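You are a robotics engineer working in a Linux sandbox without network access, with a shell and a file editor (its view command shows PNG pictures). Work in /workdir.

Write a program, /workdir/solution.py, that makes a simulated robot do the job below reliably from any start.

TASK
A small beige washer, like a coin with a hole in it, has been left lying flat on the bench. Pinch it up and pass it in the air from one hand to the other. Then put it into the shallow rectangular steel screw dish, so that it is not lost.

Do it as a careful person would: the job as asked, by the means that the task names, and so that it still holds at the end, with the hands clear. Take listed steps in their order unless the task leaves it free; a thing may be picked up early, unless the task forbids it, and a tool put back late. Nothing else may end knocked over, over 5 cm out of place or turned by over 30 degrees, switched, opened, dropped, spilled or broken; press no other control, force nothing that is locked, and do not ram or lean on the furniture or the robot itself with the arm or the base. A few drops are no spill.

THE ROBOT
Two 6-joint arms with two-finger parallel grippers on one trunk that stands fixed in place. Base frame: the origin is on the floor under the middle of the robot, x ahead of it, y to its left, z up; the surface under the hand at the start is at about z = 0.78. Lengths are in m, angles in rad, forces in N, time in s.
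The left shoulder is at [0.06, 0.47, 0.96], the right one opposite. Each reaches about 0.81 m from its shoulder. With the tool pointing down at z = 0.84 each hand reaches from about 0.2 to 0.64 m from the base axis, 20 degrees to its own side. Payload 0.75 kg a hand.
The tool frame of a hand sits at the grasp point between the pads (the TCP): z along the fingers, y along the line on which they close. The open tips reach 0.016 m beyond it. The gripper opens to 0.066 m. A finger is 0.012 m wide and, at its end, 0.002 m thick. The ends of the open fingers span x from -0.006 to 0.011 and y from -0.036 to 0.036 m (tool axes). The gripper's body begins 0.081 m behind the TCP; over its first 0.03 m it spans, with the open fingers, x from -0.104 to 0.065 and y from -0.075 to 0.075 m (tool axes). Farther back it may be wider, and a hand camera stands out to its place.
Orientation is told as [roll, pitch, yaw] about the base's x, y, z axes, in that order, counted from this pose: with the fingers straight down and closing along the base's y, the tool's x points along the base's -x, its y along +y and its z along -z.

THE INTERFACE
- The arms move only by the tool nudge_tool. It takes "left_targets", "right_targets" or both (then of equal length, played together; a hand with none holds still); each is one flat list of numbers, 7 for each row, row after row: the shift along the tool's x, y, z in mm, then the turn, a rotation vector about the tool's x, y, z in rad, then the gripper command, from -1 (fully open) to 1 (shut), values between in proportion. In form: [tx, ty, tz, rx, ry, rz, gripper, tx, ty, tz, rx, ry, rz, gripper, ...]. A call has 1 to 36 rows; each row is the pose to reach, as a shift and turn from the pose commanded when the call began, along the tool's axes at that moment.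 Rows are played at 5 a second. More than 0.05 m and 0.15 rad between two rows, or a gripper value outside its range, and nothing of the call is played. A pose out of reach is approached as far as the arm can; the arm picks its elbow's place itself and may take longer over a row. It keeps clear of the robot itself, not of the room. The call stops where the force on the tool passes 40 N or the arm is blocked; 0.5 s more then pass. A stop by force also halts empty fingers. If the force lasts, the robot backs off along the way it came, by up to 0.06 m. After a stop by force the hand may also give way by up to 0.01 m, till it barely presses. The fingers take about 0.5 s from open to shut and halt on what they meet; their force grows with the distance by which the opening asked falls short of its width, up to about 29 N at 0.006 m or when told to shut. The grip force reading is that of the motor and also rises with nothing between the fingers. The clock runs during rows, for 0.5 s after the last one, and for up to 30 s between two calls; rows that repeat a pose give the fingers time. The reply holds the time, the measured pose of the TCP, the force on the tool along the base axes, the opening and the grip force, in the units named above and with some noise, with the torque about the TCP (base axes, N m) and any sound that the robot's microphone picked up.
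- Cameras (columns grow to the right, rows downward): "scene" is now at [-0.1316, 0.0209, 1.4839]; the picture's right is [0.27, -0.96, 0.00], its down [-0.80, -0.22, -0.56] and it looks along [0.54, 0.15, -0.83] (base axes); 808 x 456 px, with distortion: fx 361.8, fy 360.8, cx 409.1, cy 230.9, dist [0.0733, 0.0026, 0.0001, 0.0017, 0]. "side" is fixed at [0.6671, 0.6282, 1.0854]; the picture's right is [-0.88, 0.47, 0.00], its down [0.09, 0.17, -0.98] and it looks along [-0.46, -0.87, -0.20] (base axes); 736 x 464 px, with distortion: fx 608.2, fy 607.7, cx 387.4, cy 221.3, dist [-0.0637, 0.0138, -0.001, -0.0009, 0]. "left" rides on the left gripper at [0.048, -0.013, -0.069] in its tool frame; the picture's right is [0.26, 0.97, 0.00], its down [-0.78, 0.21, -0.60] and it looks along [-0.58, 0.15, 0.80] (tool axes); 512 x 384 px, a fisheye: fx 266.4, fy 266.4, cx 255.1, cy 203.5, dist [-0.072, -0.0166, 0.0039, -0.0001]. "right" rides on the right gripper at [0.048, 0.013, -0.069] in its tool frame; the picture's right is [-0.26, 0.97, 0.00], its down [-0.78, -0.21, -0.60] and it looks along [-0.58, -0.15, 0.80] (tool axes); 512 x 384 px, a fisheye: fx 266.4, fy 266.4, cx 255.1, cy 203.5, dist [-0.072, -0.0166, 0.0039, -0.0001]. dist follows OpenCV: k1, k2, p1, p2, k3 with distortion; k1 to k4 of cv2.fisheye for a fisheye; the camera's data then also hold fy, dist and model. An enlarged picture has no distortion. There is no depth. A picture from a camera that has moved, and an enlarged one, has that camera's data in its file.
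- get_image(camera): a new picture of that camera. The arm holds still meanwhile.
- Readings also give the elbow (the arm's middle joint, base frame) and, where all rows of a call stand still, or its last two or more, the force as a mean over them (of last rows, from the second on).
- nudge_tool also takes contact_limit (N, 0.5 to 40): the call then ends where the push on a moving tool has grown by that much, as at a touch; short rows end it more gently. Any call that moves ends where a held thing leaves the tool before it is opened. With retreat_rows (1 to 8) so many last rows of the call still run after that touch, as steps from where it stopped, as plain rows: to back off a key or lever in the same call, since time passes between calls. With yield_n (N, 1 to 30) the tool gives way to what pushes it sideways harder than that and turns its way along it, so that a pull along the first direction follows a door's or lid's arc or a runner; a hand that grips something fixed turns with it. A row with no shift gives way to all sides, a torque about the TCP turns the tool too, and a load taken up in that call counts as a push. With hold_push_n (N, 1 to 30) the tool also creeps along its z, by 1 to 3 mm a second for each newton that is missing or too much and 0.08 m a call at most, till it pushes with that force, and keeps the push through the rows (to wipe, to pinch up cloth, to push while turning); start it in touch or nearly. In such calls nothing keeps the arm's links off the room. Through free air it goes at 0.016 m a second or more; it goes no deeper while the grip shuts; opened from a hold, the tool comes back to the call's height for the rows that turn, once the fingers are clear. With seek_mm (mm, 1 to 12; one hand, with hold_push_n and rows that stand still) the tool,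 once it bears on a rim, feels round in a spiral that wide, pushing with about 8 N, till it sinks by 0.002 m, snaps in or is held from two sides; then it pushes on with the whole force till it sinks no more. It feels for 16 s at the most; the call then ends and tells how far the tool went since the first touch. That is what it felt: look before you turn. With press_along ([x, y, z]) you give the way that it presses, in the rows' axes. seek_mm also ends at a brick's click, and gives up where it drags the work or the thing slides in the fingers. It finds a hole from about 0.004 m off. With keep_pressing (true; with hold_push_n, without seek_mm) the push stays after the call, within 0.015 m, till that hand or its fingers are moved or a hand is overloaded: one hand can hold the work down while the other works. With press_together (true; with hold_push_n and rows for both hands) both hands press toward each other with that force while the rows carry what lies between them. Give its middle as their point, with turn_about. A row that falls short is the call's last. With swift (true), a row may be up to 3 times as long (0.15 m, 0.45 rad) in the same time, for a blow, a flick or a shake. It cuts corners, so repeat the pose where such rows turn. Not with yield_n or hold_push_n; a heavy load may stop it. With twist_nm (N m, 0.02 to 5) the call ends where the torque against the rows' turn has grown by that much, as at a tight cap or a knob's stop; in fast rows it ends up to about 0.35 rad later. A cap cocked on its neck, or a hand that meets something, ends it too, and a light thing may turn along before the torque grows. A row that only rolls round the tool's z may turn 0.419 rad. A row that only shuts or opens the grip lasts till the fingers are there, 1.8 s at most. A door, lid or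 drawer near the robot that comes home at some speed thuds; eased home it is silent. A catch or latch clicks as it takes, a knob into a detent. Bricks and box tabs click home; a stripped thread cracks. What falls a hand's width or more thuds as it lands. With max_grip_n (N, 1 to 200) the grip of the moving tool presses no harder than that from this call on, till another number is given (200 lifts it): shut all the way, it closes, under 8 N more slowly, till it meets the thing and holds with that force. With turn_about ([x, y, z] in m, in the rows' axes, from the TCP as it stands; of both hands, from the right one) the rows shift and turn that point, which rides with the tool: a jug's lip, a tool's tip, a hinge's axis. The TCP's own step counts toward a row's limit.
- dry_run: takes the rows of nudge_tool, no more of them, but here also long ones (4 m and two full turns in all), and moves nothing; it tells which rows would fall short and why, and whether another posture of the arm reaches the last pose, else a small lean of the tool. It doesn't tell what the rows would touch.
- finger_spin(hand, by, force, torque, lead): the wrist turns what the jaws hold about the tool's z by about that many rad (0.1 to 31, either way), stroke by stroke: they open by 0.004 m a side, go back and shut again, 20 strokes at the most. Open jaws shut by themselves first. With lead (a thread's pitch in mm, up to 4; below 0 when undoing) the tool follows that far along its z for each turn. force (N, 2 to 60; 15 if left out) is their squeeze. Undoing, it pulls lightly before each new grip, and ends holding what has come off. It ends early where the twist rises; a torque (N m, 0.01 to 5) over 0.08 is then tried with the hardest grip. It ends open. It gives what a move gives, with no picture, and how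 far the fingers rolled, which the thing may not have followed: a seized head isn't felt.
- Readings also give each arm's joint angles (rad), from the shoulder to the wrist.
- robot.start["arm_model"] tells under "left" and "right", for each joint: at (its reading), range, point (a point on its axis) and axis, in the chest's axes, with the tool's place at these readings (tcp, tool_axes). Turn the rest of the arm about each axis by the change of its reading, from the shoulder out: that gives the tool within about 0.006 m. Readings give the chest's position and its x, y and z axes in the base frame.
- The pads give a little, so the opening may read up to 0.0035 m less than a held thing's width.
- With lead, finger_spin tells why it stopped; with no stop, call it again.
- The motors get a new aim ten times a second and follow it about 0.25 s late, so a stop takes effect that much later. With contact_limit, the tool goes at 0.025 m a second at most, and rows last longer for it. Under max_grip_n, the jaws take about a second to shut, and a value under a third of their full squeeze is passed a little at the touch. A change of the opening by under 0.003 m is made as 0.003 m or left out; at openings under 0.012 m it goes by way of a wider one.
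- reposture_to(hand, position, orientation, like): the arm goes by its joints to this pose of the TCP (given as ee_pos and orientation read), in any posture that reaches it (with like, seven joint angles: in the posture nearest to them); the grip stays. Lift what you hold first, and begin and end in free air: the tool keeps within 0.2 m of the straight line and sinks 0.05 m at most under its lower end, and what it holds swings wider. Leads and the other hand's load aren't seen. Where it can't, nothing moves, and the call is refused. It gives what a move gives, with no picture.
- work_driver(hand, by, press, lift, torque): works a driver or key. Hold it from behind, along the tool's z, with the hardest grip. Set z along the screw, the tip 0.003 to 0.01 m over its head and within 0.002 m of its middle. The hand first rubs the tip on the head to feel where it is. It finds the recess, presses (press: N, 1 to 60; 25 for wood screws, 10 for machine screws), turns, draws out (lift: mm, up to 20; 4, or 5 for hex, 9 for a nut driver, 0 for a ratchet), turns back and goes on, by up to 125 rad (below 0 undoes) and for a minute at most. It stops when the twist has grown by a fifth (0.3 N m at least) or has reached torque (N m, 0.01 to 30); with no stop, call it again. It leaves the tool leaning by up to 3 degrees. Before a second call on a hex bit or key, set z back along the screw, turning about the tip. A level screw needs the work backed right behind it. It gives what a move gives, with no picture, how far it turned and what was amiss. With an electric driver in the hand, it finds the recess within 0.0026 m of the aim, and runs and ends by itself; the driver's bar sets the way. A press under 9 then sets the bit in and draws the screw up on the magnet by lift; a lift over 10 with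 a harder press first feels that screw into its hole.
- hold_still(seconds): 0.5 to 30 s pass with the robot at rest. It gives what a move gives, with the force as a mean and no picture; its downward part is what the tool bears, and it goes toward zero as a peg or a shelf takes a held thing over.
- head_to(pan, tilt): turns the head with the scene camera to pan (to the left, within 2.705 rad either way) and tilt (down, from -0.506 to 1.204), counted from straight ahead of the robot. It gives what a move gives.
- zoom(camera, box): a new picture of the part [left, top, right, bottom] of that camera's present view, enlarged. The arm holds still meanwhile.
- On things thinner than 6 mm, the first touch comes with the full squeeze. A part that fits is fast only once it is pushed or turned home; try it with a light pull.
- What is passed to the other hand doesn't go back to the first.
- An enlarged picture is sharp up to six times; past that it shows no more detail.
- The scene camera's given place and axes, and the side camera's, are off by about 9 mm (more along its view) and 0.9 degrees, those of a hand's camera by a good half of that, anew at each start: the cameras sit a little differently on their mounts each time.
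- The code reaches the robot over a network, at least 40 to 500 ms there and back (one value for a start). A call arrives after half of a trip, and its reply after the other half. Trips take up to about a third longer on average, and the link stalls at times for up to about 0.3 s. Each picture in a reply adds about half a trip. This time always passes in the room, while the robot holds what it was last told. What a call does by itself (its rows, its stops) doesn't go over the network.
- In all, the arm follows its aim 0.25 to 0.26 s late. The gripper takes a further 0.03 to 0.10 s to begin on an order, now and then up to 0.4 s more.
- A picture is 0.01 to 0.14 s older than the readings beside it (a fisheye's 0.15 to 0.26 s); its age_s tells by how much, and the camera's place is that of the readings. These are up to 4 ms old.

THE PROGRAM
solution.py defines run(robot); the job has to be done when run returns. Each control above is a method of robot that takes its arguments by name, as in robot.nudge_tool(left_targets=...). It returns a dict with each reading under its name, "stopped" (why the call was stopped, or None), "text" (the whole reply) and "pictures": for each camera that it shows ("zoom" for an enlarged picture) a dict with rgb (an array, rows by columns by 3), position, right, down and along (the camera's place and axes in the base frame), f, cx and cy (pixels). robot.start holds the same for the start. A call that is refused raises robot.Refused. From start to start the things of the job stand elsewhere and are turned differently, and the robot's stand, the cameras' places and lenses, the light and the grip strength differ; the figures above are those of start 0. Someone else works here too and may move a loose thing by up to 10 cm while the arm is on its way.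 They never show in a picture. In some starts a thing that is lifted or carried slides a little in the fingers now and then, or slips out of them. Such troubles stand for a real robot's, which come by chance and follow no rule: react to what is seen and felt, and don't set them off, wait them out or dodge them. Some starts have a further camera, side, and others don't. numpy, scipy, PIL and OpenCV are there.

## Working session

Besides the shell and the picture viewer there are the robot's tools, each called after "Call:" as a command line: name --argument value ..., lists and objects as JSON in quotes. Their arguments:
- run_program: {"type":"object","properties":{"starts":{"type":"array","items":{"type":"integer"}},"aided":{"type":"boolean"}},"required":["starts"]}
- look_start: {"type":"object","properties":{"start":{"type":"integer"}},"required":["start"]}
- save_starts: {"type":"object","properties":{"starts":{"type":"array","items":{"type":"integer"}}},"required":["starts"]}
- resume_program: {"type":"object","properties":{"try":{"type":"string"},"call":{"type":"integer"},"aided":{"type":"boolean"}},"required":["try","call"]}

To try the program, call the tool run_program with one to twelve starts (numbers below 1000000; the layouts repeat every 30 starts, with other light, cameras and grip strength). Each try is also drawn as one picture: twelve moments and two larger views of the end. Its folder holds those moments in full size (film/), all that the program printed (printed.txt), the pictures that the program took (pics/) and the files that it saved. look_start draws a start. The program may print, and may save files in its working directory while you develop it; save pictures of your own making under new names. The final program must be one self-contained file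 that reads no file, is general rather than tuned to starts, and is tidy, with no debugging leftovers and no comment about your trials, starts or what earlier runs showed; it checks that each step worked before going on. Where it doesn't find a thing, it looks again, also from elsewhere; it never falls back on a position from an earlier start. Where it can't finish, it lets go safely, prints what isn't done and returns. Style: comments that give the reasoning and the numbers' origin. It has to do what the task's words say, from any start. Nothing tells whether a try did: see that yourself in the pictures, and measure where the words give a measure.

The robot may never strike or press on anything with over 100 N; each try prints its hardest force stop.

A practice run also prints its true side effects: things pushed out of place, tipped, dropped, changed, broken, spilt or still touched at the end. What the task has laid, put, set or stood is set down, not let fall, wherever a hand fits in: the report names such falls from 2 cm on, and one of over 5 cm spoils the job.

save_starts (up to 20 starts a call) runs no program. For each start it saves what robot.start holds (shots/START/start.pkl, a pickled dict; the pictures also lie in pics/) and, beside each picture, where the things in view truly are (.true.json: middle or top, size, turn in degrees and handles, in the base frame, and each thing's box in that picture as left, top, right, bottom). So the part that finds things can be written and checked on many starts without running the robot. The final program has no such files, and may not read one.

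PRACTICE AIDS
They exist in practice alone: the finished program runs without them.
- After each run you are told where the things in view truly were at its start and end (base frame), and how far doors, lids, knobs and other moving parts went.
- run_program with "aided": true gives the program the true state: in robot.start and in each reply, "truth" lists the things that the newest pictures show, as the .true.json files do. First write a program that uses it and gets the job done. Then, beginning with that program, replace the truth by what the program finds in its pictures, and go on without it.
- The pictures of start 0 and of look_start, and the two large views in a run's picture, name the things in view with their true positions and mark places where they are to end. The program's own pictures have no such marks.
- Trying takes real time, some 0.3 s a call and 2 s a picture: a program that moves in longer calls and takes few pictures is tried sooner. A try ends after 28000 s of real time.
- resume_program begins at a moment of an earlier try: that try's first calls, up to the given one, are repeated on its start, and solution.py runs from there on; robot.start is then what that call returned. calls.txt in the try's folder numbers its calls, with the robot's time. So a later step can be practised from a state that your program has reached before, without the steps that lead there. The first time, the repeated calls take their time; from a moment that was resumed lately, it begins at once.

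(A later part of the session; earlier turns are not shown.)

```bash
cd /workdir; cat src/10_base.py src/20_tips.py src/30_washer.py
```

```text
from contextlib import suppress
from itertools import chain, product

import cv2
import numpy as np
from scipy import ndimage
from scipy.optimize import least_squares
from scipy.signal import fftconvolve
from scipy.spatial.distance import cdist
from scipy.spatial.transform import Rotation

DEBUG = {}  #dbg
MM = 1e-3
UP = np.array([0.0, 0.0, 1.0])
SIDE = {"left": 1.0, "right": -1.0}

# ---- The robot (task sheet; finger outline measured in enlarged pictures) ----
BENCH_Z = 0.78
FULL_OPENING = 66 * MM
FINGERS_DOWN = np.diag([-1.0, 1.0, -1.0])   # the tool's axes at roll = pitch = yaw = 0
TIP = np.array([2.5, 0.0, 16.0]) * MM       # midway between the fingers' ends, tool axes
TIP_HALF_WIDTH = 5.0 * MM                   # a finger ends in a flat edge 10 mm long ...
TIP_THICKNESS = 1.6 * MM                    # ... and this thick

# ---- The things (measured in enlarged pictures) ----
WASHER_RADIUS = 9.0 * MM
WASHER_THICKNESS = 3.0 * MM
HOLE_RADIUS = 2.88 * MM
# The edges round its rim, each as mean radius and depth behind the face that is looked at.
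# One face is chamfered and shows the hole; the other looks like a plain disc.
HOLED_FACE = np.array([[8.23, 0.0], [8.885, 0.65]]) * MM
PLAIN_FACE = np.array([[8.885, 0.0], [8.885, 2.35]]) * MM
DISH_SIZE = np.array([100.0, 70.0]) * MM    # over the rim
DISH_CORNER = 11 * MM
DISH_HEIGHT = 14 * MM
DISH_FLOOR = 3 * MM                         # of the floor above the bench

# The part of the bench that either hand can reach.
SEARCH_MIDDLE = np.array([0.45, 0.0, BENCH_Z])
SEARCH_HALF_SIZE = np.array([0.24, 0.34])

FIRST_LOOK = 110 * MM       # clear of things even if the head's estimate is 35 mm out
STAND_OFF = 70 * MM         # the same for the hands, each of which may be 25 mm out
PICKING_OPENING = 31 * MM   # 6.5 mm to spare on either side
TAKING_OPENING = 40 * MM    # passes outside the giving fingers, wherever they are
TAKING_DEPTH = 7.5 * MM     # of the washer's near face behind the taking fingertips


class Setback(Exception):
    """A step didn't work; the text tells why."""


# --------------------------------------------------------------------------
# Geometry and cameras
# --------------------------------------------------------------------------

def unit(v):
    v = np.asarray(v, float)
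    return v / np.linalg.norm(v, axis=-1, keepdims=True)


def turn(rotvec):
    return cv2.Rodrigues(np.asarray(rotvec, float))[0]


def rotvec_of(R):
    return Rotation.from_matrix(R).as_rotvec()


def turn_between(a, b):
    """The smallest rotation that takes direction a to direction b."""
    axis = np.cross(a, b)
    sine = np.linalg.norm(axis)
    return turn(axis / max(sine, 1e-12) * np.arctan2(sine, a @ b))


def frame(z, x):
    """Axes (as columns) with this z, and with x as near to the given one as can be."""
    z = unit(z)
    x = unit(x - z * (z @ x))
    return np.column_stack([x, np.cross(z, x), z])


def heading(angle):
    angle = np.asarray(angle, float)
    return np.stack([np.cos(angle), np.sin(angle), np.zeros_like(angle)], -1)


class View:
    """A picture with its camera, placed in whichever frame the caller works in."""

    def __init__(self, picture, position=None, axes=None):
        self.picture = picture
        self.rgb = np.asarray(picture["rgb"], np.float32)
        self.size = np.array(self.rgb.shape[1::-1])
        self.focal = np.array([picture["f"], picture.get("fy", picture["f"])])
        self.centre = np.array([picture["cx"], picture["cy"]])
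        if position is None:
            position = picture["position"]
            axes = frame(picture["along"], np.asarray(picture["right"], float))
        self.position, self.axes = np.asarray(position, float), axes

    def placed(self, position, axes):
        return View(self.picture, position, axes)

    def project(self, points):
        """Pixels of points, with OpenCV's lens models where the picture has distortion."""
        seen = (points - self.position) @ self.axes
        xy = seen[..., :2] / np.maximum(seen[..., 2:], 1e-4)
        k = self.picture.get("dist")
        if k is not None:
            r2 = np.sum(xy ** 2, -1, keepdims=True) + 1e-12
            if self.picture.get("model") == "fisheye":
                angle = np.arctan(np.sqrt(r2))
                xy = xy * angle / np.sqrt(r2) * np.polyval([*k[::-1], 1.0], angle ** 2)
            else:   # the tangential terms are under half a pixel
                xy = xy * np.polyval([k[4], k[1], k[0], 1.0], r2)
        return xy * self.focal + self.centre

    def shows(self, pixels, margin=1):
        return np.all((pixels >= margin) & (pixels < self.size - 1 - margin), -1)

    def smoothed(self, sigma):
        return cv2.GaussianBlur(self.rgb, (0, 0), sigma)


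def sample(image, pixels):
    """The image's values at pixels of any shape."""
    at = [pixels[..., 1], pixels[..., 0]]
    if image.ndim == 2:
        return ndimage.map_coordinates(image, at, order=1, mode="nearest")
    return np.stack([sample(image[..., c], pixels) for c in range(image.shape[2])], -1)


class Plan:
    """A view redrawn square-on to a plane, so that things there have their true size and shape."""

    def __init__(self, view, middle, axes, half_size, pitch):
        self.axes, self.pitch = axes, pitch
        half = np.round(np.broadcast_to(half_size, 2) / pitch).astype(int)
        self.origin = middle - axes[:, :2] @ half * pitch
        columns, rows = np.meshgrid(np.arange(2 * half[0] + 1), np.arange(2 * half[1] + 1))
        pixels = view.project(self.point(np.stack([columns, rows], -1))).astype(np.float32)
        self.valid = view.shows(pixels)
        # Smooth as much as the redrawing shrinks, so that grain averages out.
        shrink = pitch * view.focal[0] / np.linalg.norm(middle - view.position)
        self.rgb = cv2.remap(view.smoothed(max(0.4, 0.4 * shrink)), pixels, None,
                             cv2.INTER_LINEAR, borderMode=cv2.BORDER_REPLICATE)
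        self.grey = self.rgb.mean(-1)

    def against_bench(self):
        """Brightness, lack of green, and blue over red, as logarithms of their ratios to the bench's.

        The bench is olive and fills most of a view. Shadows and the camera's colour cast
        hardly change the last two.
        """
        log = np.log(self.rgb + 10)
        lit = self.valid & (self.grey >= np.median(self.grey[self.valid]))
        channels = log.mean(-1), log @ np.float32([0.5, -1, 0.5]), log[..., 2] - log[..., 0]
        return [channel - np.median(channel[lit]) for channel in channels]

    def point(self, cells):
        return self.origin + np.asarray(cells) * self.pitch @ self.axes[:, :2].T

    def cell(self, points):
        return (points - self.origin) @ self.axes[:, :2] / self.pitch


def peaks(score, spacing, count):
    """Cells (column, row) of the highest local maxima, best first."""
    rows, columns = np.nonzero((score == ndimage.maximum_filter(score, spacing)) & (score > 0))
    best = np.argsort(-score[rows, columns])[:count]
    return np.column_stack([columns[best], rows[best]])


def peak_position(values, index):
    """Where each row's peak at index lies between the samples, by a parabola."""
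    index = np.clip(index, 1, values.shape[1] - 2)
    before, at, after = (values[np.arange(len(index)), index + i] for i in (-1, 0, 1))
    return index + np.clip(0.5 * (before - after) / np.minimum(before - 2 * at + after, -1e-9), -1, 1)


# --------------------------------------------------------------------------
# Seeing the fingertips
# --------------------------------------------------------------------------

def camera_mount(hand):
    """Place and axes of a hand's camera in its tool frame, as the task sheet gives them."""
    s = SIDE[hand]
    return (np.array([48.0, -13.0 * s, -69.5]) * MM,
            frame([-0.577, 0.153 * s, 0.802], np.array([0.256 * s, 0.967, 0.0])))


def fingertip_outline(opening):
    """Points on the last 12 mm of the fingers' outline as their camera sees it, with tangents."""
    points, tangents = [], []
    for s in (1, -1):
        far = TIP + [-TIP_HALF_WIDTH, s * opening / 2, 0]
        near = TIP + [TIP_HALF_WIDTH, s * opening / 2, 0]
        outer = near + [0, s * TIP_THICKNESS, 0]
        corners = [far + 12 * MM * np.array([-0.334, s * 0.09, -1]), far, near, outer,
                   outer + 12 * MM * np.array([0.192, s * 0.45, -1])]
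        for a, b, count in zip(corners, corners[1:], (12, 10, 2, 12)):
            for t in np.arange(1, count + 1) / (count + 1):
                points.append(a + (b - a) * t)
                tangents.append(s * unit(b - a))
    return np.array(points), np.array(tangents)


def outline_in(view, points, tangents):
    """An outline's pixels, and there its outward normals."""
    pixels = view.project(points)
    along = unit(view.project(points + 0.1 * MM * tangents) - pixels)
    return pixels, np.stack([along[..., 1], -along[..., 0]], -1)


def locate_camera(view, opening):
    """The camera's true place and axes in the tool frame, from the dark fingertips in its picture.

    view stands at the nominal mount. Returns None unless both fingers' outlines fit.
    """
    points, tangents = fingertip_outline(opening)
    grey = view.smoothed(0.8).mean(-1)
    # Coarse: the mount is off by up to 15 mm across the view and 30 mm along it. Both fingers
    # have to stand out, and one bright edge mustn't outweigh the rest, hence log and clip.
    log = np.log(grey + 10)
    across = np.arange(-15.4, 15.5, 0.7) * MM
    best, shift = -1.0, None
    for depth in np.arange(-30, 30.1, 1.5) * MM:
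        shifts = np.stack(np.meshgrid(across, across, [depth]), -1).reshape(-1, 3) @ view.axes.T
        pixels, normals = outline_in(view, points[::2] - shifts[:, None], tangents[::2])
        step = np.clip(sample(log, pixels + 4 * normals) - sample(log, pixels - 4 * normals), -0.5, 0.5)
        score = step.reshape(len(shifts), 2, -1).mean(2).min(1)
        if score.max() > best:
            best, shift = score.max(), shifts[score.argmax()]

    def moved(x):
        return view.placed(view.position + x[:3] * MM, turn(x[3:] * MM) @ view.axes)

    x = np.r_[shift / MM, 0, 0, 0]
    for reach in (8, 4, 3):
        pixels, normals = outline_in(moved(x), points, tangents)
        offsets = np.arange(-reach, reach + 0.1, 0.25)
        rise = np.gradient(sample(grey, pixels[:, None] + normals[:, None] * offsets[:, None]), axis=1)
        edges = pixels + normals * offsets[rise.argmax(1)][:, None]
        usable = view.shows(edges, reach) & (rise.max(1) > 0.5)

        def misfit(x):
            return np.sum((moved(x).project(points) - edges) * normals, 1) * usable

        # The mount's axes are off by about 9 mrad; edges are good to half a pixel.
        x = least_squares(lambda x: np.r_[misfit(x) / 0.5, x[3:] / 9], x, loss="soft_l1").x
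    fitting = (usable & (np.abs(misfit(x)) < 1.2)).reshape(2, -1).mean(1)
    return (moved(x).position, moved(x).axes) if fitting.min() > 0.6 else None


# --------------------------------------------------------------------------
# Seeing the washer
# --------------------------------------------------------------------------

def axes_about(normal):
    return frame(normal, np.eye(3)[np.argmin(np.abs(normal))])


def edge_directions(image, valid, sigma, grain):
    """Edges as complex numbers at twice their angle, of length 1 where they exceed `grain` medians.

    Their strength is left out, as the washer is hardly brighter than the bench and shadows cross it.
    """
    down, right = np.gradient(cv2.GaussianBlur(image, (0, 0), sigma))
    slope = right + 1j * down
    return slope ** 2 / (np.abs(slope) ** 2 + (grain * np.median(np.abs(slope[valid])) + 1e-3) ** 2) * valid


def ring_kernel(radius):
    """Weights along a circle (radius in cells) that add up to 1, and each one's angle."""
    offsets = np.arange(-int(radius) - 3, int(radius) + 4)
    spokes = offsets + 1j * offsets[:, None]
    ring = np.exp(-(np.abs(spokes) - radius) ** 2)
    return ring / ring.sum(), np.angle(spokes)


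def roundness(edges, radius):
    """For each cell, the share of a circle round it that edges run along."""
    ring, angle = ring_kernel(radius)
    return fftconvolve(edges, ring * np.exp(-2j * angle), "same").real


def washer_candidates(view):
    """Places on the bench that look like the washer: score, middle of the underside, hole showing.

    The score is about 1 for the plain face and 1.6 for the holed one.
    """
    plan = Plan(view, SEARCH_MIDDLE + WASHER_THICKNESS * UP, np.eye(3), SEARCH_HALF_SIZE, 0.8 * MM)
    brightness, tint, _ = plan.against_bench()
    bright_edges, tint_edges = edge_directions(brightness, plan.valid, 0.7, 4), edge_directions(tint, plan.valid, 1.5, 2)
    rim = 8.6 * MM / plan.pitch   # between the chamfer's two edges
    hole = roundness(bright_edges, HOLE_RADIUS / plan.pitch)
    score = roundness(bright_edges, rim) + roundness(tint_edges, rim) + 0.5 * np.maximum(hole, 0)
    # Its face has to be beige (a tint of 0.02) all round, which rules out knobs, plugs and loops of lead.
    beige = np.exp(-((tint - 0.02) / 0.06) ** 2 - (brightness / 1.2) ** 2) * plan.valid
    score *= fftconvolve(beige, ring_kernel(0.65 * rim)[0], "same")
    return [(score[row, column], plan.point([column, row]) - WASHER_THICKNESS * UP, hole[row, column] > 0.4)
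            for column, row in peaks(score, int(2 * rim), 4)]


def circle_guesses(view, centre, normal, radii, doubt):
    """Places within about `doubt` of the centre where edges run along circles of these radii, best first."""
    plan = Plan(view, centre, axes_about(normal), WASHER_RADIUS + 2 * MM + 1.3 * doubt, 0.3 * MM)
    edges = edge_directions(plan.grey, plan.valid, 0.7, 4)
    most = doubt / np.linalg.norm(centre - view.position)
    scales = np.linspace(1 - most, 1 + most, 2 * int(most / 0.025) + 3)
    scores = np.array([sum(roundness(edges, scale * radius / plan.pitch) for radius in radii) for scale in scales])
    dbg('   guess', scores.max() / len(radii))  #dbg
    return [view.position + (plan.point([column, row]) - view.position) / scales[scores[:, row, column].argmax()]
            for column, row in peaks(scores.max(0), int(WASHER_RADIUS / plan.pitch), 2)]


def spoke_edges(view, image, centre, normal, holed):
    """Rays through the edges that 72 spokes from the centre cross: the hole's, and the rim's."""
    radii = np.arange(1.5, 11.0, 0.04) * MM
    spokes = heading(np.arange(72) * np.pi / 36) @ axes_about(normal).T
    profiles = sample(image, view.project(centre + spokes[:, None] * radii[:, None]))
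    change = np.linalg.norm(np.gradient(profiles, axis=1), axis=2)
    grain = np.median(change[:, (radii > 4.5 * MM) & (radii < 6.8 * MM)])
    sharp = ndimage.white_tophat(change, size=(1, 17))   # most shadows have soft edges
    edge = (change == ndimage.maximum_filter1d(change, 7, axis=1)) & (sharp > 3.5 * grain)
    edge[:, [0, -1]] = False
    in_hole = change * (radii < 4.5 * MM)
    hole = edge & (in_hole > 0.4 * in_hole.max(1, keepdims=True)) & holed
    # The face is even, so its rim is the first edge on the way out (a chamfer has two);
    # what lies beyond may be anything, such as the wires of the fan's grille.
    rim = edge & (radii > 6.8 * MM)
    rim &= np.cumsum(rim, 1) <= 1 + holed
    rays = []
    for chosen in (hole, rim):
        spoke, index = np.nonzero(chosen)
        radius = np.interp(peak_position(change[spoke], index), np.arange(len(radii)), radii)
        rays.append(centre + spokes[spoke] * radius[:, None] - view.position)
    return rays


def fit_washer(view, centre, normal, holed, slack):
    """Fits the washer's face to edges within `slack` mm of a guess: how many fit, its centre and its normal.

    The ring's size tells its distance to about 0.5 mm, and its ellipse the normal to a degree.
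    """
    circles = HOLED_FACE if holed else PLAIN_FACE
    distance = np.linalg.norm(centre - view.position)
    image = view.smoothed(max(0.7, 0.08 * MM * view.focal[0] / distance))
    across = axes_about(normal)[:, :2]

    def pose(x):
        return centre + x[:3] * MM, unit(normal + across @ x[3:])

    def off_circle(x, rays, radius, depth):
        c, n = pose(x)
        c = c - view.position - depth * n
        reach = np.linalg.norm(rays * (c @ n / (rays @ n))[:, None] - c, axis=1)
        # Reckoned at the guess's distance, or a nearer ring would always fit better.
        return (reach - radius) * distance / np.linalg.norm(c)

    def misfits(x):
        face, behind = (off_circle(x, rim, *circle) for circle in circles)
        shows = (face > 0) & (np.abs(behind) < face)   # the edge behind only shows outside the face
        return off_circle(x, hole, HOLE_RADIUS, 0.0), np.where(shows, behind, face)

    # Each stage: how far off (mm) edges of the hole and of the rim still count, and how far the
    # normal may stray. The hole's strong edge comes first; it tells the chamfer's two apart.
    if holed:
        stages = [(0.3 * slack, 100, 0.012), (0.05, 100, 0.012)]
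    else:
        stages = [(100, slack, 0.02), (100, 0.4, 0.03), (100, 0.15, 0.04)]
    stages += [(0.05, 0.15, 0.06), (0.05, 0.08, 0.06)]
    x = np.zeros(5)
    for hole_slack, rim_slack, lean in stages:
        hole, rim = spoke_edges(view, image, *pose(x), holed)
        # Pads that sink into the rim, and their shadows, leave edges inside the true one.
        rim = rim[misfits(x)[1] > -1.2 * rim_slack * MM - 0.05 * MM]

        def residuals(x):
            on_hole, on_rim = misfits(x)
            return np.r_[on_hole / (hole_slack * MM), on_rim / (rim_slack * MM), x[:3] / 5, x[3:] / lean]

        x = least_squares(residuals, x, loss="cauchy", x_scale="jac").x
    on_hole, on_rim = (np.sum(np.abs(misfit) < 0.12 * MM) for misfit in misfits(x))
    dbg('   fit', on_hole, on_rim, x)  #dbg
    DEBUG.setdefault('fits', {})[tuple(pose(x)[0])] = dict(pose=pose(x), rays=(hole[:len(hole) * holed], rim), mis=misfits(x), n=(on_hole, on_rim))  #dbg
    DEBUG.update(DEBUG['fits'][tuple(pose(x)[0])])  #dbg
    return on_rim * (on_hole >= 30 * holed), *pose(x)


def find_washer(view, centre, normals, doubt, holed):
    """Centre and normal of the washer's face, if it's within about `doubt` of where it's expected; else None.

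    Of the 72 spokes, 36 to 70 fit on the washer, as fingers hide some, and under 25 on other things.
    """
    radii = [HOLED_FACE[0, 0], HOLE_RADIUS] if holed else [PLAIN_FACE[0, 0]]
    most, best = 33, None
    for normal in normals:
        for guess, slack in product(circle_guesses(view, centre, normal, radii, doubt), (1.0, 2.0)):
            count, *fit = fit_washer(view, guess, normal, holed, slack)
            if count > most and np.linalg.norm(fit[0] - centre) < 2 * doubt + 3 * MM:
                most, best = count, fit
        if most >= 48:
            break
    if best: DEBUG.update(DEBUG['fits'][tuple(best[0])])  #dbg
    DEBUG['fits'] = {}  #dbg
    return best
```

```bash
cd /workdir; cat src/40_dish.py src/60_plan.py
```

```text
# --------------------------------------------------------------------------
# Seeing the dish and what else stands on the bench
# --------------------------------------------------------------------------

class Dish:
    """Where the dish stands: the middle of its rim, and the heading of its long side."""

    def __init__(self, middle, angle, match=0.0):
        self.middle, self.angle, self.match = middle, angle, match
        self.floor = middle + (DISH_FLOOR - DISH_HEIGHT) * UP
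        self.axes = frame(UP, heading(angle))

    def toward(self, point):
        """From the floor's middle toward a point, as far as leaves the fingers 27 mm to the rim."""
        room = np.r_[DISH_SIZE / 2 - 27 * MM, 0]
        return self.axes @ np.clip((point - self.floor) @ self.axes, -room, room)

    def outside(self, points):
        """How far points lie outside the rim's outline, seen from above."""
        along = (points - self.middle) @ self.axes
        beyond = np.abs(along[..., :2]) - (DISH_SIZE / 2 - DISH_CORNER)
        return np.linalg.norm(np.maximum(beyond, 0), axis=-1) + np.minimum(beyond.max(-1), 0) - DISH_CORNER


def steel_in(plan):
    """+0.5 where a plan shows bare steel, -0.5 where it shows the bench or something coloured.

    What is as dark as the fingers, or out of view, counts as neither.
    """
    brightness, tint, blue = plan.against_bench()
    tint, blue = tint / 0.042, blue / 0.14   # each is now 1 on the dish, as measured, and 0 on the bench
    steel = np.clip(tint + blue - 0.3, 0, 1) * (tint - blue < 1.2)   # red lacks green too
    return (steel - 0.5) * np.clip(2 * brightness + 2.4, 0, 1) * plan.valid


def match_dish(view, middles, radius, angles):
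    """The Dish that matches best at one of these headings, level with one of the middles and near it.

    Its match is the share of its outline that has steel inside and none outside: 0.6 to 0.9 in
    full view and less with the fingers in it. Two of its sides, or a grey box's corner, give 0.45.
    """
    pitch, corner = 1.5 * MM, 69 * MM
    plans = [Plan(view, middle, np.eye(3), radius + corner, pitch) for middle in middles]
    planes = [(plan, steel_in(plan)) for plan in plans]
    cells = round(corner / pitch)
    offsets = np.arange(-cells, cells + 1) * pitch
    grid = np.stack(np.meshgrid(offsets, offsets, [0.0]), -1)[:, :, 0]
    found = []
    for angle in angles:
        across = (Dish(np.zeros(3), angle).outside(grid) - 0.7 * MM) / (3 * MM)   # blur widens it a little
        step = -across * np.exp(-across ** 2 / 2)
        inside, outside = np.maximum(step, 0), np.maximum(-step, 0)
        for plan, steel in planes:
            match = fftconvolve(steel, inside / inside.sum() - outside / outside.sum(), "valid")
            row, column = np.unravel_index(match.argmax(), match.shape)
            found.append(Dish(plan.point([column + cells, row + cells]), angle, match[row, column]))
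    return max(found, key=lambda dish: dish.match)


def find_dish(view, middle, radius, height_doubt=0.0):
    """The best match at any heading. Its size in the picture tells its height, where that's in doubt."""
    def rises(most, step):
        return np.arange(-most, most + 1e-6, step)[:, None]

    rough = match_dish(view, middle + rises(height_doubt, 12 * MM) * UP, radius, np.radians(np.arange(0, 180, 6)))
    sight = rough.middle - view.position
    return match_dish(view, rough.middle + rises(height_doubt / 3, 2 * MM) * sight / sight[2], 6 * MM,
                      rough.angle + np.radians(np.arange(-4, 5)))


def things_in(plan):
    """Where a plan shows something other than the bare bench."""
    log = np.log(plan.rgb + 10)
    log -= np.median(log[plan.valid], 0)
    brightness = log.mean(-1)
    tint = log - brightness[..., None]
    # Shadows and stains stay within these bounds, and the yellow tape lies flat.
    thing = (np.abs(brightness) > 0.6) | (np.linalg.norm(tint, axis=-1) > 0.13)
    thing &= ~((tint[..., 2] < -0.12) & (np.abs(tint[..., 0] - tint[..., 1]) < -0.7 * tint[..., 2]))
    # The dark strip before the bench's front edge lies below the top.
    front = int(np.median(ndimage.binary_opening(~thing & plan.valid, iterations=3).argmax(1)))
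    thing[:, :front + 4] = False
    return thing & plan.valid


class Obstacles:
    """What stands on the bench, as the head sees it: low things, and tall ones."""

    LOW, TALL = 16 * MM, 180 * MM   # batteries, leads, pliers and the dish; the fume fan

    def __init__(self, view, dish, washer=None):
        self.plan = plan = Plan(view, SEARCH_MIDDLE, np.eye(3), SEARCH_HALF_SIZE, 2 * MM)
        points = plan.point(np.moveaxis(np.indices(plan.valid.shape)[::-1], 0, -1))
        thing = things_in(plan) & (dish.outside(points) > 12 * MM)
        if washer is not None:
            thing &= np.linalg.norm((points - washer)[..., :2], axis=-1) > WASHER_RADIUS + 1.5 * MM
        # One picture tells no height, so whatever is over 5 cm across counts as tall, and so
        # does the part of the bench that it hides. It may be grey, and go on beyond the picture.
        solid = (thing | (steel_in(plan) > 0.4)) & (dish.outside(points) > 12 * MM)
        tall = cv2.morphologyEx(np.uint8(solid | ~plan.valid), cv2.MORPH_CLOSE, np.ones((5, 5)))
        tall = cv2.morphologyEx(tall, cv2.MORPH_OPEN, np.ones((27, 27))).astype(bool) & solid
        tall = ndimage.binary_dilation(tall, iterations=5, mask=thing)
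        low = thing & ~tall | (np.abs(dish.outside(points) + 2 * MM) < 2 * MM)   # with the dish's rim
        self.masks = low, tall  #dbg
        self.distances = [ndimage.distance_transform_edt(~mask) * plan.pitch if mask.any() else np.ones(mask.shape)
                          for mask in (low, tall)]

    def gaps(self, points):
        """Each point's distance from the low things and from the tall ones."""
        cells, height = self.plan.cell(points), points[..., 2] - BENCH_Z
        return [np.hypot(sample(distance, cells), np.maximum(height - top, 0))
                for distance, top in zip(self.distances, (self.LOW, self.TALL))]

# --------------------------------------------------------------------------
# Choosing postures and ways
# --------------------------------------------------------------------------

TOUCHING = 10.0   # the scale of the costs below


def finger_points(opening):
    """Points on the corners of the fingers, which widen by 18 degrees and thicken by 25."""
    return np.array([TIP + [sx * min(TIP_HALF_WIDTH + 0.33 * back, 25 * MM), sy * (opening / 2 + out), -back]
                     for back in np.array([0, 7, 14, 25, 40, 60, 80]) * MM
                     for out in (0, min(TIP_THICKNESS + 0.45 * back, 25 * MM))
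                     for sx in (-1, 0, 1) for sy in (-1, 1)])


def body_points(name):
    """Points on the rest of the hand: its camera, its rails, the bracket opposite and the wrist."""
    boxes = [((0, 65), (0, -28 * SIDE[name]), (-100, -55)), ((-30, 30), (-75, 75), (-125, -81)),
             ((-104, 0), (-30, 30), (-140, -81)), ((-35, 35), (-35, 35), (-235, -125))]
    return np.concatenate([np.stack(np.meshgrid(*(np.linspace(*span, 4) for span in box)), -1).reshape(-1, 3)
                           for box in boxes]) * MM


def shortfall(value, wanted, scale):
    return (max(wanted - value, 0.0) / scale) ** 2


def hand_points(hand, q, opening):
    """The points of a hand's fingers and of its body, and its forearm's middle line, in a posture."""
    position, axes, _, pivots = hand.forward(q)
    fingers, body = (position + points @ (axes @ hand.skew).T for points in (finger_points(opening), hand.body))
    return fingers, body, np.linspace(pivots[ELBOW], pivots[PITCH], 10)


def crowding(hand, q, opening, obstacles):
    """A cost for how near the arm comes to things; 0 with room to spare, about TOUCHING at a touch.

    The fingertips are steered by sight and need little room. The rest of the arm is
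    up to 20 mm from where it is read, and the forearm is 60 mm thick.
    """
    fingers, body, forearm = hand_points(hand, q, opening)
    (fingers_low, fingers_tall), (body_low, body_tall), (_, forearm_tall) = (
        [gap.min() for gap in obstacles.gaps(points)] for points in (fingers, body, forearm))
    body_tall = min(body_tall, forearm_tall - 30 * MM)
    return (shortfall(fingers_low, 9 * MM, 3 * MM)
            + shortfall(min(body_low, body[:, 2].min() - BENCH_Z), 28 * MM, 8 * MM)
            + shortfall(fingers_tall, 40 * MM, 13 * MM) + shortfall(body_tall, 45 * MM, 13 * MM)
            + shortfall(min(fingers_tall, body_tall), 5 * MM, 0.8 * MM))   # what is tall could topple


class Reach:
    """A way to hold the hand down at the bench: turned by yaw, leaning about the closing line."""

    def __init__(self, yaw, lean):
        self.yaw, self.lean = yaw, lean
        self.axes = turn(yaw * UP) @ FINGERS_DOWN @ turn([0, lean, 0])
        # A leaning finger stands on a corner. Counted inward from that, its pad comes within
        # 1.2 mm of the bench, and so covers half of the washer's rim, between these bounds.
        slopes = np.tan([np.radians(72) - abs(lean), max(abs(lean), 0.01)])
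        bounds = np.minimum(1.2 * MM / slopes, 2 * TIP_HALF_WIDTH) * [-1, 1]
        self.slack = min(np.ptp(bounds) / 2 - 0.3 * MM, 2.2 * MM)
        # The point of the tool that is to stand on the bench, under the washer's middle.
        side = -1.0 if lean > 0 else 1.0
        self.foot = TIP + [side * TIP_HALF_WIDTH, 0, 0] - side * bounds.mean() * turn([0, -lean, 0])[:, 0]

    def position(self, spot, back=0.0):
        """The TCP's place with the foot on the spot, or drawn back from it along the fingers.

        Drawn back, it also leaves the spot a little to the camera's side, clear of the fingers.
        """
        return spot - self.axes @ (self.foot + [0.15 * back, 0, back])

    def posture(self, hand, spot, back=0.0):
        return hand.posture(self.position(spot, back), self.axes)


def choose_reach(hand, spot, obstacles, failed=()):
    """The easiest Reach to a spot on the bench, and its cost. It avoids the yaws that have failed."""
    best = (np.inf, None)
    leans = sorted(np.radians(np.arange(-40, 31, 5)), key=abs)
    for lean, yaw in product(leans, np.radians(np.arange(0, 360, 15))):
        reach = Reach(yaw, lean)
        # With the camera's side up it sees the washer square-on, and tells its tilt less well.
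        cost = (lean / np.radians(12 if lean > 0 else 18)) ** 2 + 2 * sum(np.cos(yaw - other) > 0.9 for other in failed)
        # Near full stretch the arm is at its softest, and there is no room to correct.
        stretch = max(hand.stretch(reach.position(spot, back), reach.axes) for back in (0, FIRST_LOOK))
        cost += shortfall(-stretch, -0.55, 0.017)
        if cost >= best[0] or stretch > 0.6:
            continue
        postures = [reach.posture(hand, spot, back) for back in (0, FIRST_LOOK)]
        if any(q is None for q in postures):
            continue
        # The first look is reached unseen, so there the room counts threefold.
        for q, weight in zip(postures, (1, 3)):
            cost += weight * crowding(hand, q, PICKING_OPENING, obstacles) + shortfall(hand.leeway(q), 0.4, 0.2)
        # Whatever else lay between the fingertips would be pinched along with the washer.
        between = spot + np.linspace(-0.5, 0.5, 11)[:, None] * PICKING_OPENING * reach.axes[:, 1]
        cost += shortfall(obstacles.gaps(between)[0].min(), 6 * MM, 0.9 * MM) + 0.05 * postures[0][SPIN] ** 2
        if cost < best[0]:
            best = (cost, reach)
    return best


def risk(hand, q, obstacles):
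    """The crowding of an arm on its way, where the other hand and the bench count too."""
    own, other = hand_points(hand, q, hand.opening), hand_points(hand.partner, hand.partner.joints(), FULL_OPENING)
    return (crowding(hand, q, hand.opening, obstacles) + shortfall(own[0][:, 2].min(), BENCH_Z + 50 * MM, 15 * MM)
            + shortfall(cdist(np.concatenate(own), np.concatenate(other)).min(), 60 * MM, 18 * MM))


def travel(hand, goal, obstacles, pace=25 * MM):
    """Moves to a posture, lifted from the shoulder on the way by as little as keeps it clear."""
    if goal is None:
        raise Setback(f"the {hand.name} arm can't reach where it has to go")
    if hand.tip_height() < 50 * MM:
        hand.rise(70 * MM)
    start, ways = hand.joints(), []
    for lift in (0.0, 0.1, 0.2, 0.35, 0.5):
        corners = [start, hand.within_limits(lifted(start, lift)), hand.within_limits(lifted(goal, lift)), goal]
        path = np.concatenate([np.linspace(a, b, int(np.abs(b - a).max() / 0.08) + 2) for a, b in zip(corners, corners[1:])])
        ways.append((max(risk(hand, q, obstacles) for q in path) + lift, corners[1:] if lift else [goal]))
    cost, way = min(ways, key=lambda way: way[0])
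    dbg('  travel', hand.name, [round(w[0], 1) for w in ways], 'ends', risk(hand, start, obstacles), risk(hand, goal, obstacles), goal)  #dbg
    if cost > risk(hand, start, obstacles) + 0.7 * TOUCHING:
        raise Setback(f"there is no clear way for the {hand.name} arm")
    hand.move(*way, pace=pace)


def righting(hand, q, obstacles):
    """Postures that turn a hand about its fingertips, from q toward pointing down, as far as there is room.

    The washer is carried that way, since one that falls flat stays put and one that falls on edge rolls off.
    """
    place, axes = hand.forward(q, TIP)[:2]
    step, way = turn(rotvec_of(turn_between(axes[:, 2], -UP)) / 6), [q]
    for _ in range(6):
        axes = step @ axes
        q = hand.solve(place - axes @ TIP, axes, q)
        if (q is None or hand.leeway(q) < 0.1 or q[PITCH] < 0.3 or hand.stretch(place - axes @ TIP, axes) > 0.59
                or risk(hand, q, obstacles) > 0.3 * TOUCHING):
            break
        way.append(q)
    dbg('  righting', hand.name, len(way), way[-1])  #dbg
    return way


def choose_meeting(giver, taker, held, normal, obstacles, failed):
    """Where the hands meet: the giver's posture there, the taker's axes, and a name for the choice.

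    They meet tip to tip along the washer's axis, their closing lines at right angles, so
    that each has two free sides of the rim. `held` and `normal` tell where the washer
    is in the giver's tool frame. Lower is better, in case it slips.
    """
    toward_taker = np.array([0, -SIDE[giver.name], 0])
    best = (np.inf,)
    for height, x, y, roll in product((0.16, 0.19, 0.23, 0.27), (0.28, 0.33, 0.38), np.arange(-0.16, 0.17, 0.04), (-1, 1)):
        place = np.array([x, y, BENCH_Z + height])
        # Both cameras look from above, one from either side.
        giver_axes = frame(toward_taker, UP + [roll, 0, 0]) @ frame(-normal, np.eye(3)[0]).T
        taker_axes = frame(-toward_taker, UP - [roll, 0, 0])
        postures = [(hand, hand.posture(place - axes @ (point + [0, 0, back]), axes))
                    for hand, axes, point in ((giver, giver_axes, held), (taker, taker_axes, TIP))
                    for back in (0, STAND_OFF)]
        if any(q is None for _, q in postures):
            continue
        # The wrists need room to turn, and must be bent for their roll to move the fingertips.
        cost = 8 * height + sum(crowding(hand, q, TAKING_OPENING, obstacles) + shortfall(hand.leeway(q), 0.6, 0.2)
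                                + shortfall(q[PITCH], 0.7, 0.2) for hand, q in postures)
        cost += sum(roll == other_roll and abs(y - other_y) < 0.1 for other_roll, other_y in failed)
        if cost < best[0]:
            best = (cost, postures[0][1], taker_axes, (roll, y))
            DEBUG['meeting'] = (cost, height, x, y, roll)  #dbg
    dbg('   meeting', DEBUG.get('meeting'))  #dbg
    if best[0] > 1.5 * TOUCHING:
        raise Setback("there is no free place for the hands to meet")
    return best[1:]
```

```bash
cd /workdir; cat src/50_hand.py; cat dev.py; cat brief.sh; tail -1 solution.py
```

```text
# --------------------------------------------------------------------------
# One arm with its fingers and camera
# --------------------------------------------------------------------------

WAIST, SHOULDER, ELBOW, ROLL, PITCH, SPIN = range(6)


def lifted(q, angle):
    """A posture raised from the shoulder: about 6 mm for each 0.01 rad, and always within reach."""
    return None if q is None else q - angle * np.eye(6)[SHOULDER]


def zoom(robot, camera, view, points):
    """An enlarged picture of the part of a view that holds these points."""
    pixels = view.project(np.asarray(points))
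    box = np.clip(np.r_[pixels.min(0), pixels.max(0)], 0, np.tile(view.size, 2)).astype(int)
    if min(box[2:] - box[:2]) < 16:
        raise Setback("what was to be looked at is out of the camera's view")
    return robot.zoom(camera=camera, box=box.tolist())["pictures"]["zoom"]


def square_about(view, point, half_size):
    """Corners of a square round a point, facing the camera."""
    corners = np.array([[1, 1, 0], [1, -1, 0], [-1, 1, 0], [-1, -1, 0]]) * half_size
    return point + corners @ frame(point - view.position, view.axes[:, 0]).T


class Hand:
    """Moves one arm joint by joint, since that is where its friction sits."""

    TURNING = [0, 1, 3, 4, 5, 6]   # of the seven angles read, the third is fixed
    # Where each joint comes to rest, less its aim, after turning down and after turning up
    # (rad, measured). The shoulder's 45 mrad are 25 mm at the tool.
    LAG = np.array([[3, 33, 11, 6, 7, 4], [-3, -12, -4, -6, -7, -4]]) * 1e-3

    def __init__(self, robot, readings, name):
        self.robot, self.readings, self.name = robot, readings, name
        model = robot.start["arm_model"][name]
        chest = np.array(robot.start["chest axes"]).T
        origin = np.array(robot.start["chest position"])
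        self.zero = np.array(model["at"])[self.TURNING]
        self.limits = np.array(model["range"])[self.TURNING].T
        self.pivots = np.array(model["point"])[self.TURNING] @ chest.T + origin
        self.hinges = unit(np.array(model["axis"])[self.TURNING] @ chest.T)
        tool = chest @ np.array(model["tool_axes"]).T
        self.tcp, self.tool = chest @ model["tcp"] + origin, frame(tool[:, 2], tool[:, 0])
        self.wrist = (self.pivots[PITCH] - self.tcp) @ self.tool
        self.body = body_points(name)
        self.aim = self.zero.copy()
        self.partner = None
        self.aim_known = True
        self.lag = self.LAG.copy()
        self.grip = -1.0
        self.skew = np.eye(3)   # the tool's true axes in those that are read
        self.mount = None       # the camera's place and axes in the tool frame, once measured

    # ---- Kinematics ----

    def forward(self, q, point=(0, 0, 0)):
        """A point of the tool, the tool's axes and their Jacobian, and the joints' places."""
        R, shift, hinges, pivots = np.eye(3), np.zeros(3), [], []
        for hinge, pivot, angle in zip(self.hinges, self.pivots, q - self.zero):
            hinges.append(R @ hinge)
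            pivots.append(R @ pivot + shift)
            R = R @ turn(hinge * angle)
            shift = pivots[-1] - R @ pivot
        axes = R @ self.tool
        place = R @ self.tcp + shift + axes @ point
        return place, axes, np.vstack([np.cross(hinges, place - pivots).T, np.transpose(hinges)]), pivots

    def solve(self, position, axes, q):
        """Joint angles near q at which the tool is read in this pose; None if there are none."""
        wrist = position + axes @ self.wrist
        for _ in range(60):
            place, now, jacobian, _ = self.forward(q, self.wrist)
            error = np.r_[wrist - place, rotvec_of(axes @ now.T)]
            if np.abs(error).max() < 1e-6:
                return q
            q = q + np.clip(np.linalg.solve(jacobian.T @ jacobian + 1e-6 * np.eye(6), jacobian.T @ error), -0.4, 0.4)
        return None

    def posture(self, position, axes):
        """Joint angles for a true tool pose; None if out of reach.

        The wrist always bends the same way, so no move passes through its straight position,
        where the robot would choose the joint angles differently.
        """
        q = self.solve(position, axes @ self.skew.T, self.zero)
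        if q is None:
            return None
        if np.sin(q[PITCH]) < 0:
            q = q * [1, 1, 1, 1, -1, 1] + np.array([0, 0, 0, 1, 0, 1]) * np.pi
        q = (q + np.pi) % (2 * np.pi) - np.pi
        return q if self.leeway(q) > 0.05 and q[PITCH] > 0.2 else None

    def leeway(self, q):
        return min(np.min(q - self.limits[0]), np.min(self.limits[1] - q))

    def within_limits(self, q):
        return np.clip(q, self.limits[0] + 0.04, self.limits[1] - 0.04)

    def stretch(self, position, axes):
        """The wrist's distance from the shoulder; the straight arm spans 0.606 m."""
        return np.linalg.norm(position + axes @ self.wrist - self.pivots[SHOULDER], axis=-1)

    # ---- Readings ----

    @property
    def opening(self):
        return self.readings[self.name + "_opening"]

    def tip_height(self):
        return self.forward(self.joints(), TIP)[0][2] - BENCH_Z

    def read_pose(self):
        orientation = Rotation.from_euler("xyz", self.readings[self.name + "_orientation"])
        return np.array(self.readings[self.name + "_ee_pos"]), orientation.as_matrix() @ FINGERS_DOWN

    def pose(self):
        position, axes = self.read_pose()
        return position, axes @ self.skew

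    def joints(self):
        """The joint angles; they are read in steps of 1.5 mrad, so the TCP's reading refines them."""
        q = np.array(self.readings[self.name + "_joint angles"])[self.TURNING]
        place, _, jacobian, _ = self.forward(q)
        return q + np.linalg.pinv(jacobian[:3], 0.02) @ (self.read_pose()[0] - place)

    # ---- Moving ----

    def play(self, corners, pace=25 * MM, pause=1):
        """Takes the joints' aim along straight stretches through these corners."""
        aims = [self.aim]
        for corner in corners:
            start = aims[-1]
            motion = np.abs([self.forward(q)[2] @ (corner - start) for q in (start, (start + corner) / 2, corner)])
            # A row may be 50 mm and 0.15 rad long.
            steps = int(max(np.linalg.norm(motion[:, :3], axis=1).max() / pace,
                            np.linalg.norm(motion[:, 3:], axis=1).max() / 0.12)) + 1
            aims += list(np.linspace(start, corner, steps + 1)[1:])
        aims = aims[1:] + aims[-1:] * pause
        for first in range(0, len(aims), 36):
            position, axes = self.forward(self.aim)[:2]
            rows = [np.r_[(p - position) @ axes / MM, rotvec_of(axes.T @ R), self.grip]
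                    for p, R, _, _ in map(self.forward, aims[first:first + 36])]
            reply = self.robot.nudge_tool(**{self.name + "_targets": np.ravel(rows).tolist()})
            self.readings.update(reply)
            self.aim = aims[first + len(rows) - 1]
            if reply["stopped"] or np.abs(self.joints() - self.aim).max() > 0.15:
                dbg('STOP', reply['stopped'], self.joints() - self.aim)  #dbg
                # At a stop the robot drops the aims of both arms for what it measures.
                for hand in (self, self.partner) if reply["stopped"] else (self,):
                    hand.aim, hand.aim_known = hand.joints(), False
                raise Setback(f"the {self.name} arm didn't finish its move ({reply['stopped'] or 'it fell short'})")
            if "out of reach" in reply["text"]:
                # A tool that bears on something and is turned over 0.05 rad off its aim counts as
                # out of reach: the robot keeps the aim's position and takes over the measured axes.
                aim = self.solve(self.forward(self.aim)[0], self.read_pose()[1], self.aim)
                dbg('SHORT', reply['text'][reply['text'].find('out of reach'):][:170], aim - self.aim)  #dbg
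                self.aim = self.joints() if aim is None else aim

    def retake_aim(self):
        """Rows count from the last aim. Where that is in doubt, a move to a given pose sets it anew."""
        aim = self.within_limits(lifted(self.joints(), 0.06))
        position, axes = self.forward(aim)[:2]
        orientation = Rotation.from_matrix(axes @ FINGERS_DOWN).as_euler("xyz")
        with suppress(self.robot.Refused):
            self.readings.update(self.robot.reposture_to(
                hand=self.name, position=position.tolist(), orientation=orientation.tolist(),
                like=np.insert(aim, 2, 0.0).tolist()))
            self.aim, self.aim_known = aim, True
        dbg('retake', self.name, self.aim_known, (self.joints() - aim) * 1e3)  #dbg

    def move(self, *postures, joints=range(6), pace=25 * MM, touching=False):
        """Takes joints through these postures, aiming past each by their lag. The others keep their aim."""
        at, corners = self.joints(), [self.aim]
        for goal in postures:
            if goal is None:
                raise Setback(f"the {self.name} arm can't reach where it has to go")
            moving = np.isin(range(6), joints) & (np.abs(goal - at) > 0.002)
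            way = (goal > at).astype(int), range(6)
            # The slack is taken up first, so that all joints set off together.
            corners += [np.where(moving, q - self.lag[way], corners[-1]) for q in (at, goal)]
            slid, at = moving & (np.abs(goal - at) > 0.012), np.where(moving, goal, at)
        self.play(corners[1:], pace)
        if not touching:   # the lag changes with the posture; a joint that slid tells its present one
            seen = np.clip(self.joints() - self.aim, self.LAG[way] - 0.015, self.LAG[way] + 0.015)
            self.lag[way] += 0.7 * slid * (seen - self.lag[way])
        dbg('  move', self.name, 'err mrad', (self.joints() - goal) * 1e3 * moving, 'tip', (self.forward(self.joints(), TIP)[0] - self.forward(goal, TIP)[0]) * 1e3, 'F', self.readings[self.name + '_wrist_force'])  #dbg

    def trim(self, goal, joints, senses=1.0):
        """A small correction. A joint at rest sticks and then jumps by 10 mrad, so it takes a run-up."""
        self.move(goal - 0.022 * senses, goal, joints=joints)

    def lift(self, angle):
        self.move(self.within_limits(lifted(self.joints(), angle)), joints=[SHOULDER], pace=12 * MM)

    def rise(self, height):
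        """Leaves the bench from the shoulder, then goes straight up, as that alone would swing the hand outward."""
        position, axes = self.pose()
        goal = self.posture(position + height * UP, axes)
        if goal is None:
            self.lift(height / 0.6)
        else:
            self.move(lifted(self.joints(), 0.025), goal, pace=12 * MM)

    def steered(self, point, target, joints):
        """The posture in which a tool point is at the target, by turning three joints only."""
        q = self.joints()
        for _ in range(3):
            place, _, jacobian, _ = self.forward(q, self.skew @ point)
            q[joints] += np.clip(np.linalg.solve(jacobian[:3, joints], target - place), -0.2, 0.2)
        return self.within_limits(q)

    def set_opening(self, width):
        self.grip = 1 - 2 * width / FULL_OPENING
        self.play([], pause=3)

    def shut(self):
        """Shuts in steps, as the first pad to touch would knock the washer over at full speed."""
        for width in (28, 22, 18, 0):
            self.set_opening(width * MM)

    def holds_washer(self):
        """Shut on the washer alone, the opening reads its width less the pads' give of up to 3.5 mm."""
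        return self.grip == 1 and 0 < 2 * WASHER_RADIUS - self.opening < 4 * MM

    # ---- Looking ----

    def measure_mount(self):
        """Finds the camera's true place from the fingertips, twice over. They need a light background."""
        nominal = camera_mount(self.name)
        whole, mounts = View(self.robot.start["pictures"][self.name], *nominal), []
        for opening in (TAKING_OPENING, PICKING_OPENING):
            self.set_opening(opening)
            picture = zoom(self.robot, self.name, whole, square_about(whole, TIP, opening / 2 + 25 * MM))
            mounts.append(locate_camera(View(picture, *nominal), self.opening))
            dbg(' mount', self.name, mounts[-1] and ((mounts[-1][0] - nominal[0]) @ nominal[1] * 1e3, (TIP - mounts[-1][0]) @ mounts[-1][1] * 1e3))  #dbg
            if mounts[-1] is None:
                return
        tips = [(TIP - place) @ axes for place, axes in mounts]
        if np.linalg.norm(tips[0] - tips[1]) < 2 * MM:
            self.mount = mounts[1][0] + mounts[1][1] @ (tips[1] - tips[0]) / 2, mounts[1][1]

    def camera(self):
        """The camera's place and axes in the base frame, such that it sees the fingertips truly."""
        (position, axes), (place, facing) = self.pose(), self.mount
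        return position + axes @ place, axes @ facing

    def look(self):
        return View(self.robot.get_image(camera=self.name)["pictures"][self.name], *self.camera())

    def look_closely(self, point, half_size):
        whole = View(self.robot.start["pictures"][self.name], *self.camera())
        return View(zoom(self.robot, self.name, whole, square_about(whole, point, half_size)), *self.camera())

    def measure_washer(self, centre, normal, doubt, holed):
        """Centre and normal of the washer's face, if it is within `doubt` of where it's expected."""
        view = self.look_closely(centre, WASHER_RADIUS + 3 * MM + doubt)
        case('washer', view.position, view.axes, centre, [normal], doubt, holed)  #dbg
        found = find_washer(view, centre, [normal], doubt, holed)
        dbg('   seen', found and ((found[0] - self.pose()[0]) @ self.pose()[1] * 1e3, np.degrees(found[1] @ self.pose()[1]), (found[0] - centre) * 1e3), DEBUG.get('n'))  #dbg
        return found

    def measure_held(self, centre, normal, holed):
        """The same in the tool frame, for a washer in the fingers; it may have tipped between the pads."""
        position, axes = self.pose()
        view = self.look_closely(position + axes @ centre, WASHER_RADIUS + 10 * MM).placed(*self.mount)
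        normals = [turn([0, tipped, 0]) @ normal for tipped in np.radians([0, 14, -14, 28, -28, 42, -42])]
        case('washer', view.position, view.axes, centre, normals, 6 * MM, holed)  #dbg
        found = find_washer(view, centre, normals, 6 * MM, holed)
        dbg('   held', found and ((found[0] - TIP) * 1e3, np.degrees(found[1]), (found[0] - centre) * 1e3), DEBUG.get('n'))  #dbg
        return found

# ---- development wrapper ----
import pickle, traceback, time
_out = []
_rob = [None]
def dbg(*a):
    with np.printoptions(precision=3 if any(isinstance(x,(list,tuple)) for x in a) else 2, suppress=True, linewidth=250, legacy='1.25'):
        _out.append('[%d] ' % len(_rob[0].log) + ' '.join('%.4g' % x if isinstance(x, (float, np.floating)) else str(x) for x in a))
_cases = []
def case(kind, *a): _cases.append((len(_rob[0].log), kind, a))
class Logged:
    def __init__(s, r): s.r = r; s.start = r.start; s.Refused = r.Refused; s.log = []
    def __getattr__(s, n):
        def f(**k):
            o = getattr(s.r, n)(**k); s.log.append((n, '', k, o)); return o
        return f
_run = run
def run(robot):
    r = _rob[0] = Logged(robot); t = time.process_time()
    try: _run(r)
    except Exception:
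        _out.append(traceback.format_exc()); print(_out[-1][-300:])
    finally:
        dbg('cpu', time.process_time() - t)
        open('dbg.txt', 'w').write('\n'.join(_out) + '\n'); pickle.dump(r.log, open('log.pkl', 'wb')); pickle.dump(_cases, open('cases.pkl', 'wb')); pickle.dump(robot.start, open('start.pkl', 'wb'))
#!/bin/bash
# brief.sh RUNPREFIX : one or two lines per start
for d in runs/$1*; do echo "== $d"; python3 - "$d" <<'P'
import sys,re
out=[];last=None
for l in open(sys.argv[1]+'/dbg.txt'):
    l=re.sub(r'(\.\d)\d+',r'\1',l.replace('array','')) if not re.search('lifted|taken|dish|survey',l) else l
    l=re.sub(r'\s+',' ',l).strip()
    m=re.match(r'\[(\d+)\] (.*)',l)
    if not m: out.append(l[:150]); continue
    n,t=m.groups()
    if t.startswith('landed'): out.append(n+':L'+re.search(r'\[.*\]',t)[0]+t.split('lean')[1])
    elif t.startswith('meeting miss'): out.append(n+':M'+t[13:])
    elif t.startswith('meeting'): pass
    elif t.startswith('held'):
        v=re.findall(r'\[([^\]]*)\]',t)
        if not v: out.append(n+':heldNone')
        elif max(abs(float(x)) for x in v[2].split(','))>1.6: out.append(n+':SLID['+v[2]+']')
    elif t.startswith('dish2'): out.append('d%.2f'%float(t.split()[1]))
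    elif t.startswith('dish '): out.append('D%.2f'%float(t.split()[1]))
    elif t.startswith('down at'): out.append('down%.0f'%float(t.split()[-1]))
    elif t.startswith('survey'): out.append(n+':S'+'/'.join('%.2f'%float(x) for x in re.findall(r'\((\d\.\d+),',t)[:2])+' '+'%.2f'%float(re.search(r'\)\] (\S+)',t)[1]))
    elif re.match('SETBACK|STOP|retake|SHORT',t): out.append(n+':'+t[:70])
print(' '.join(out))
P
done
SCEN=[('farput',),('relay',)]
```

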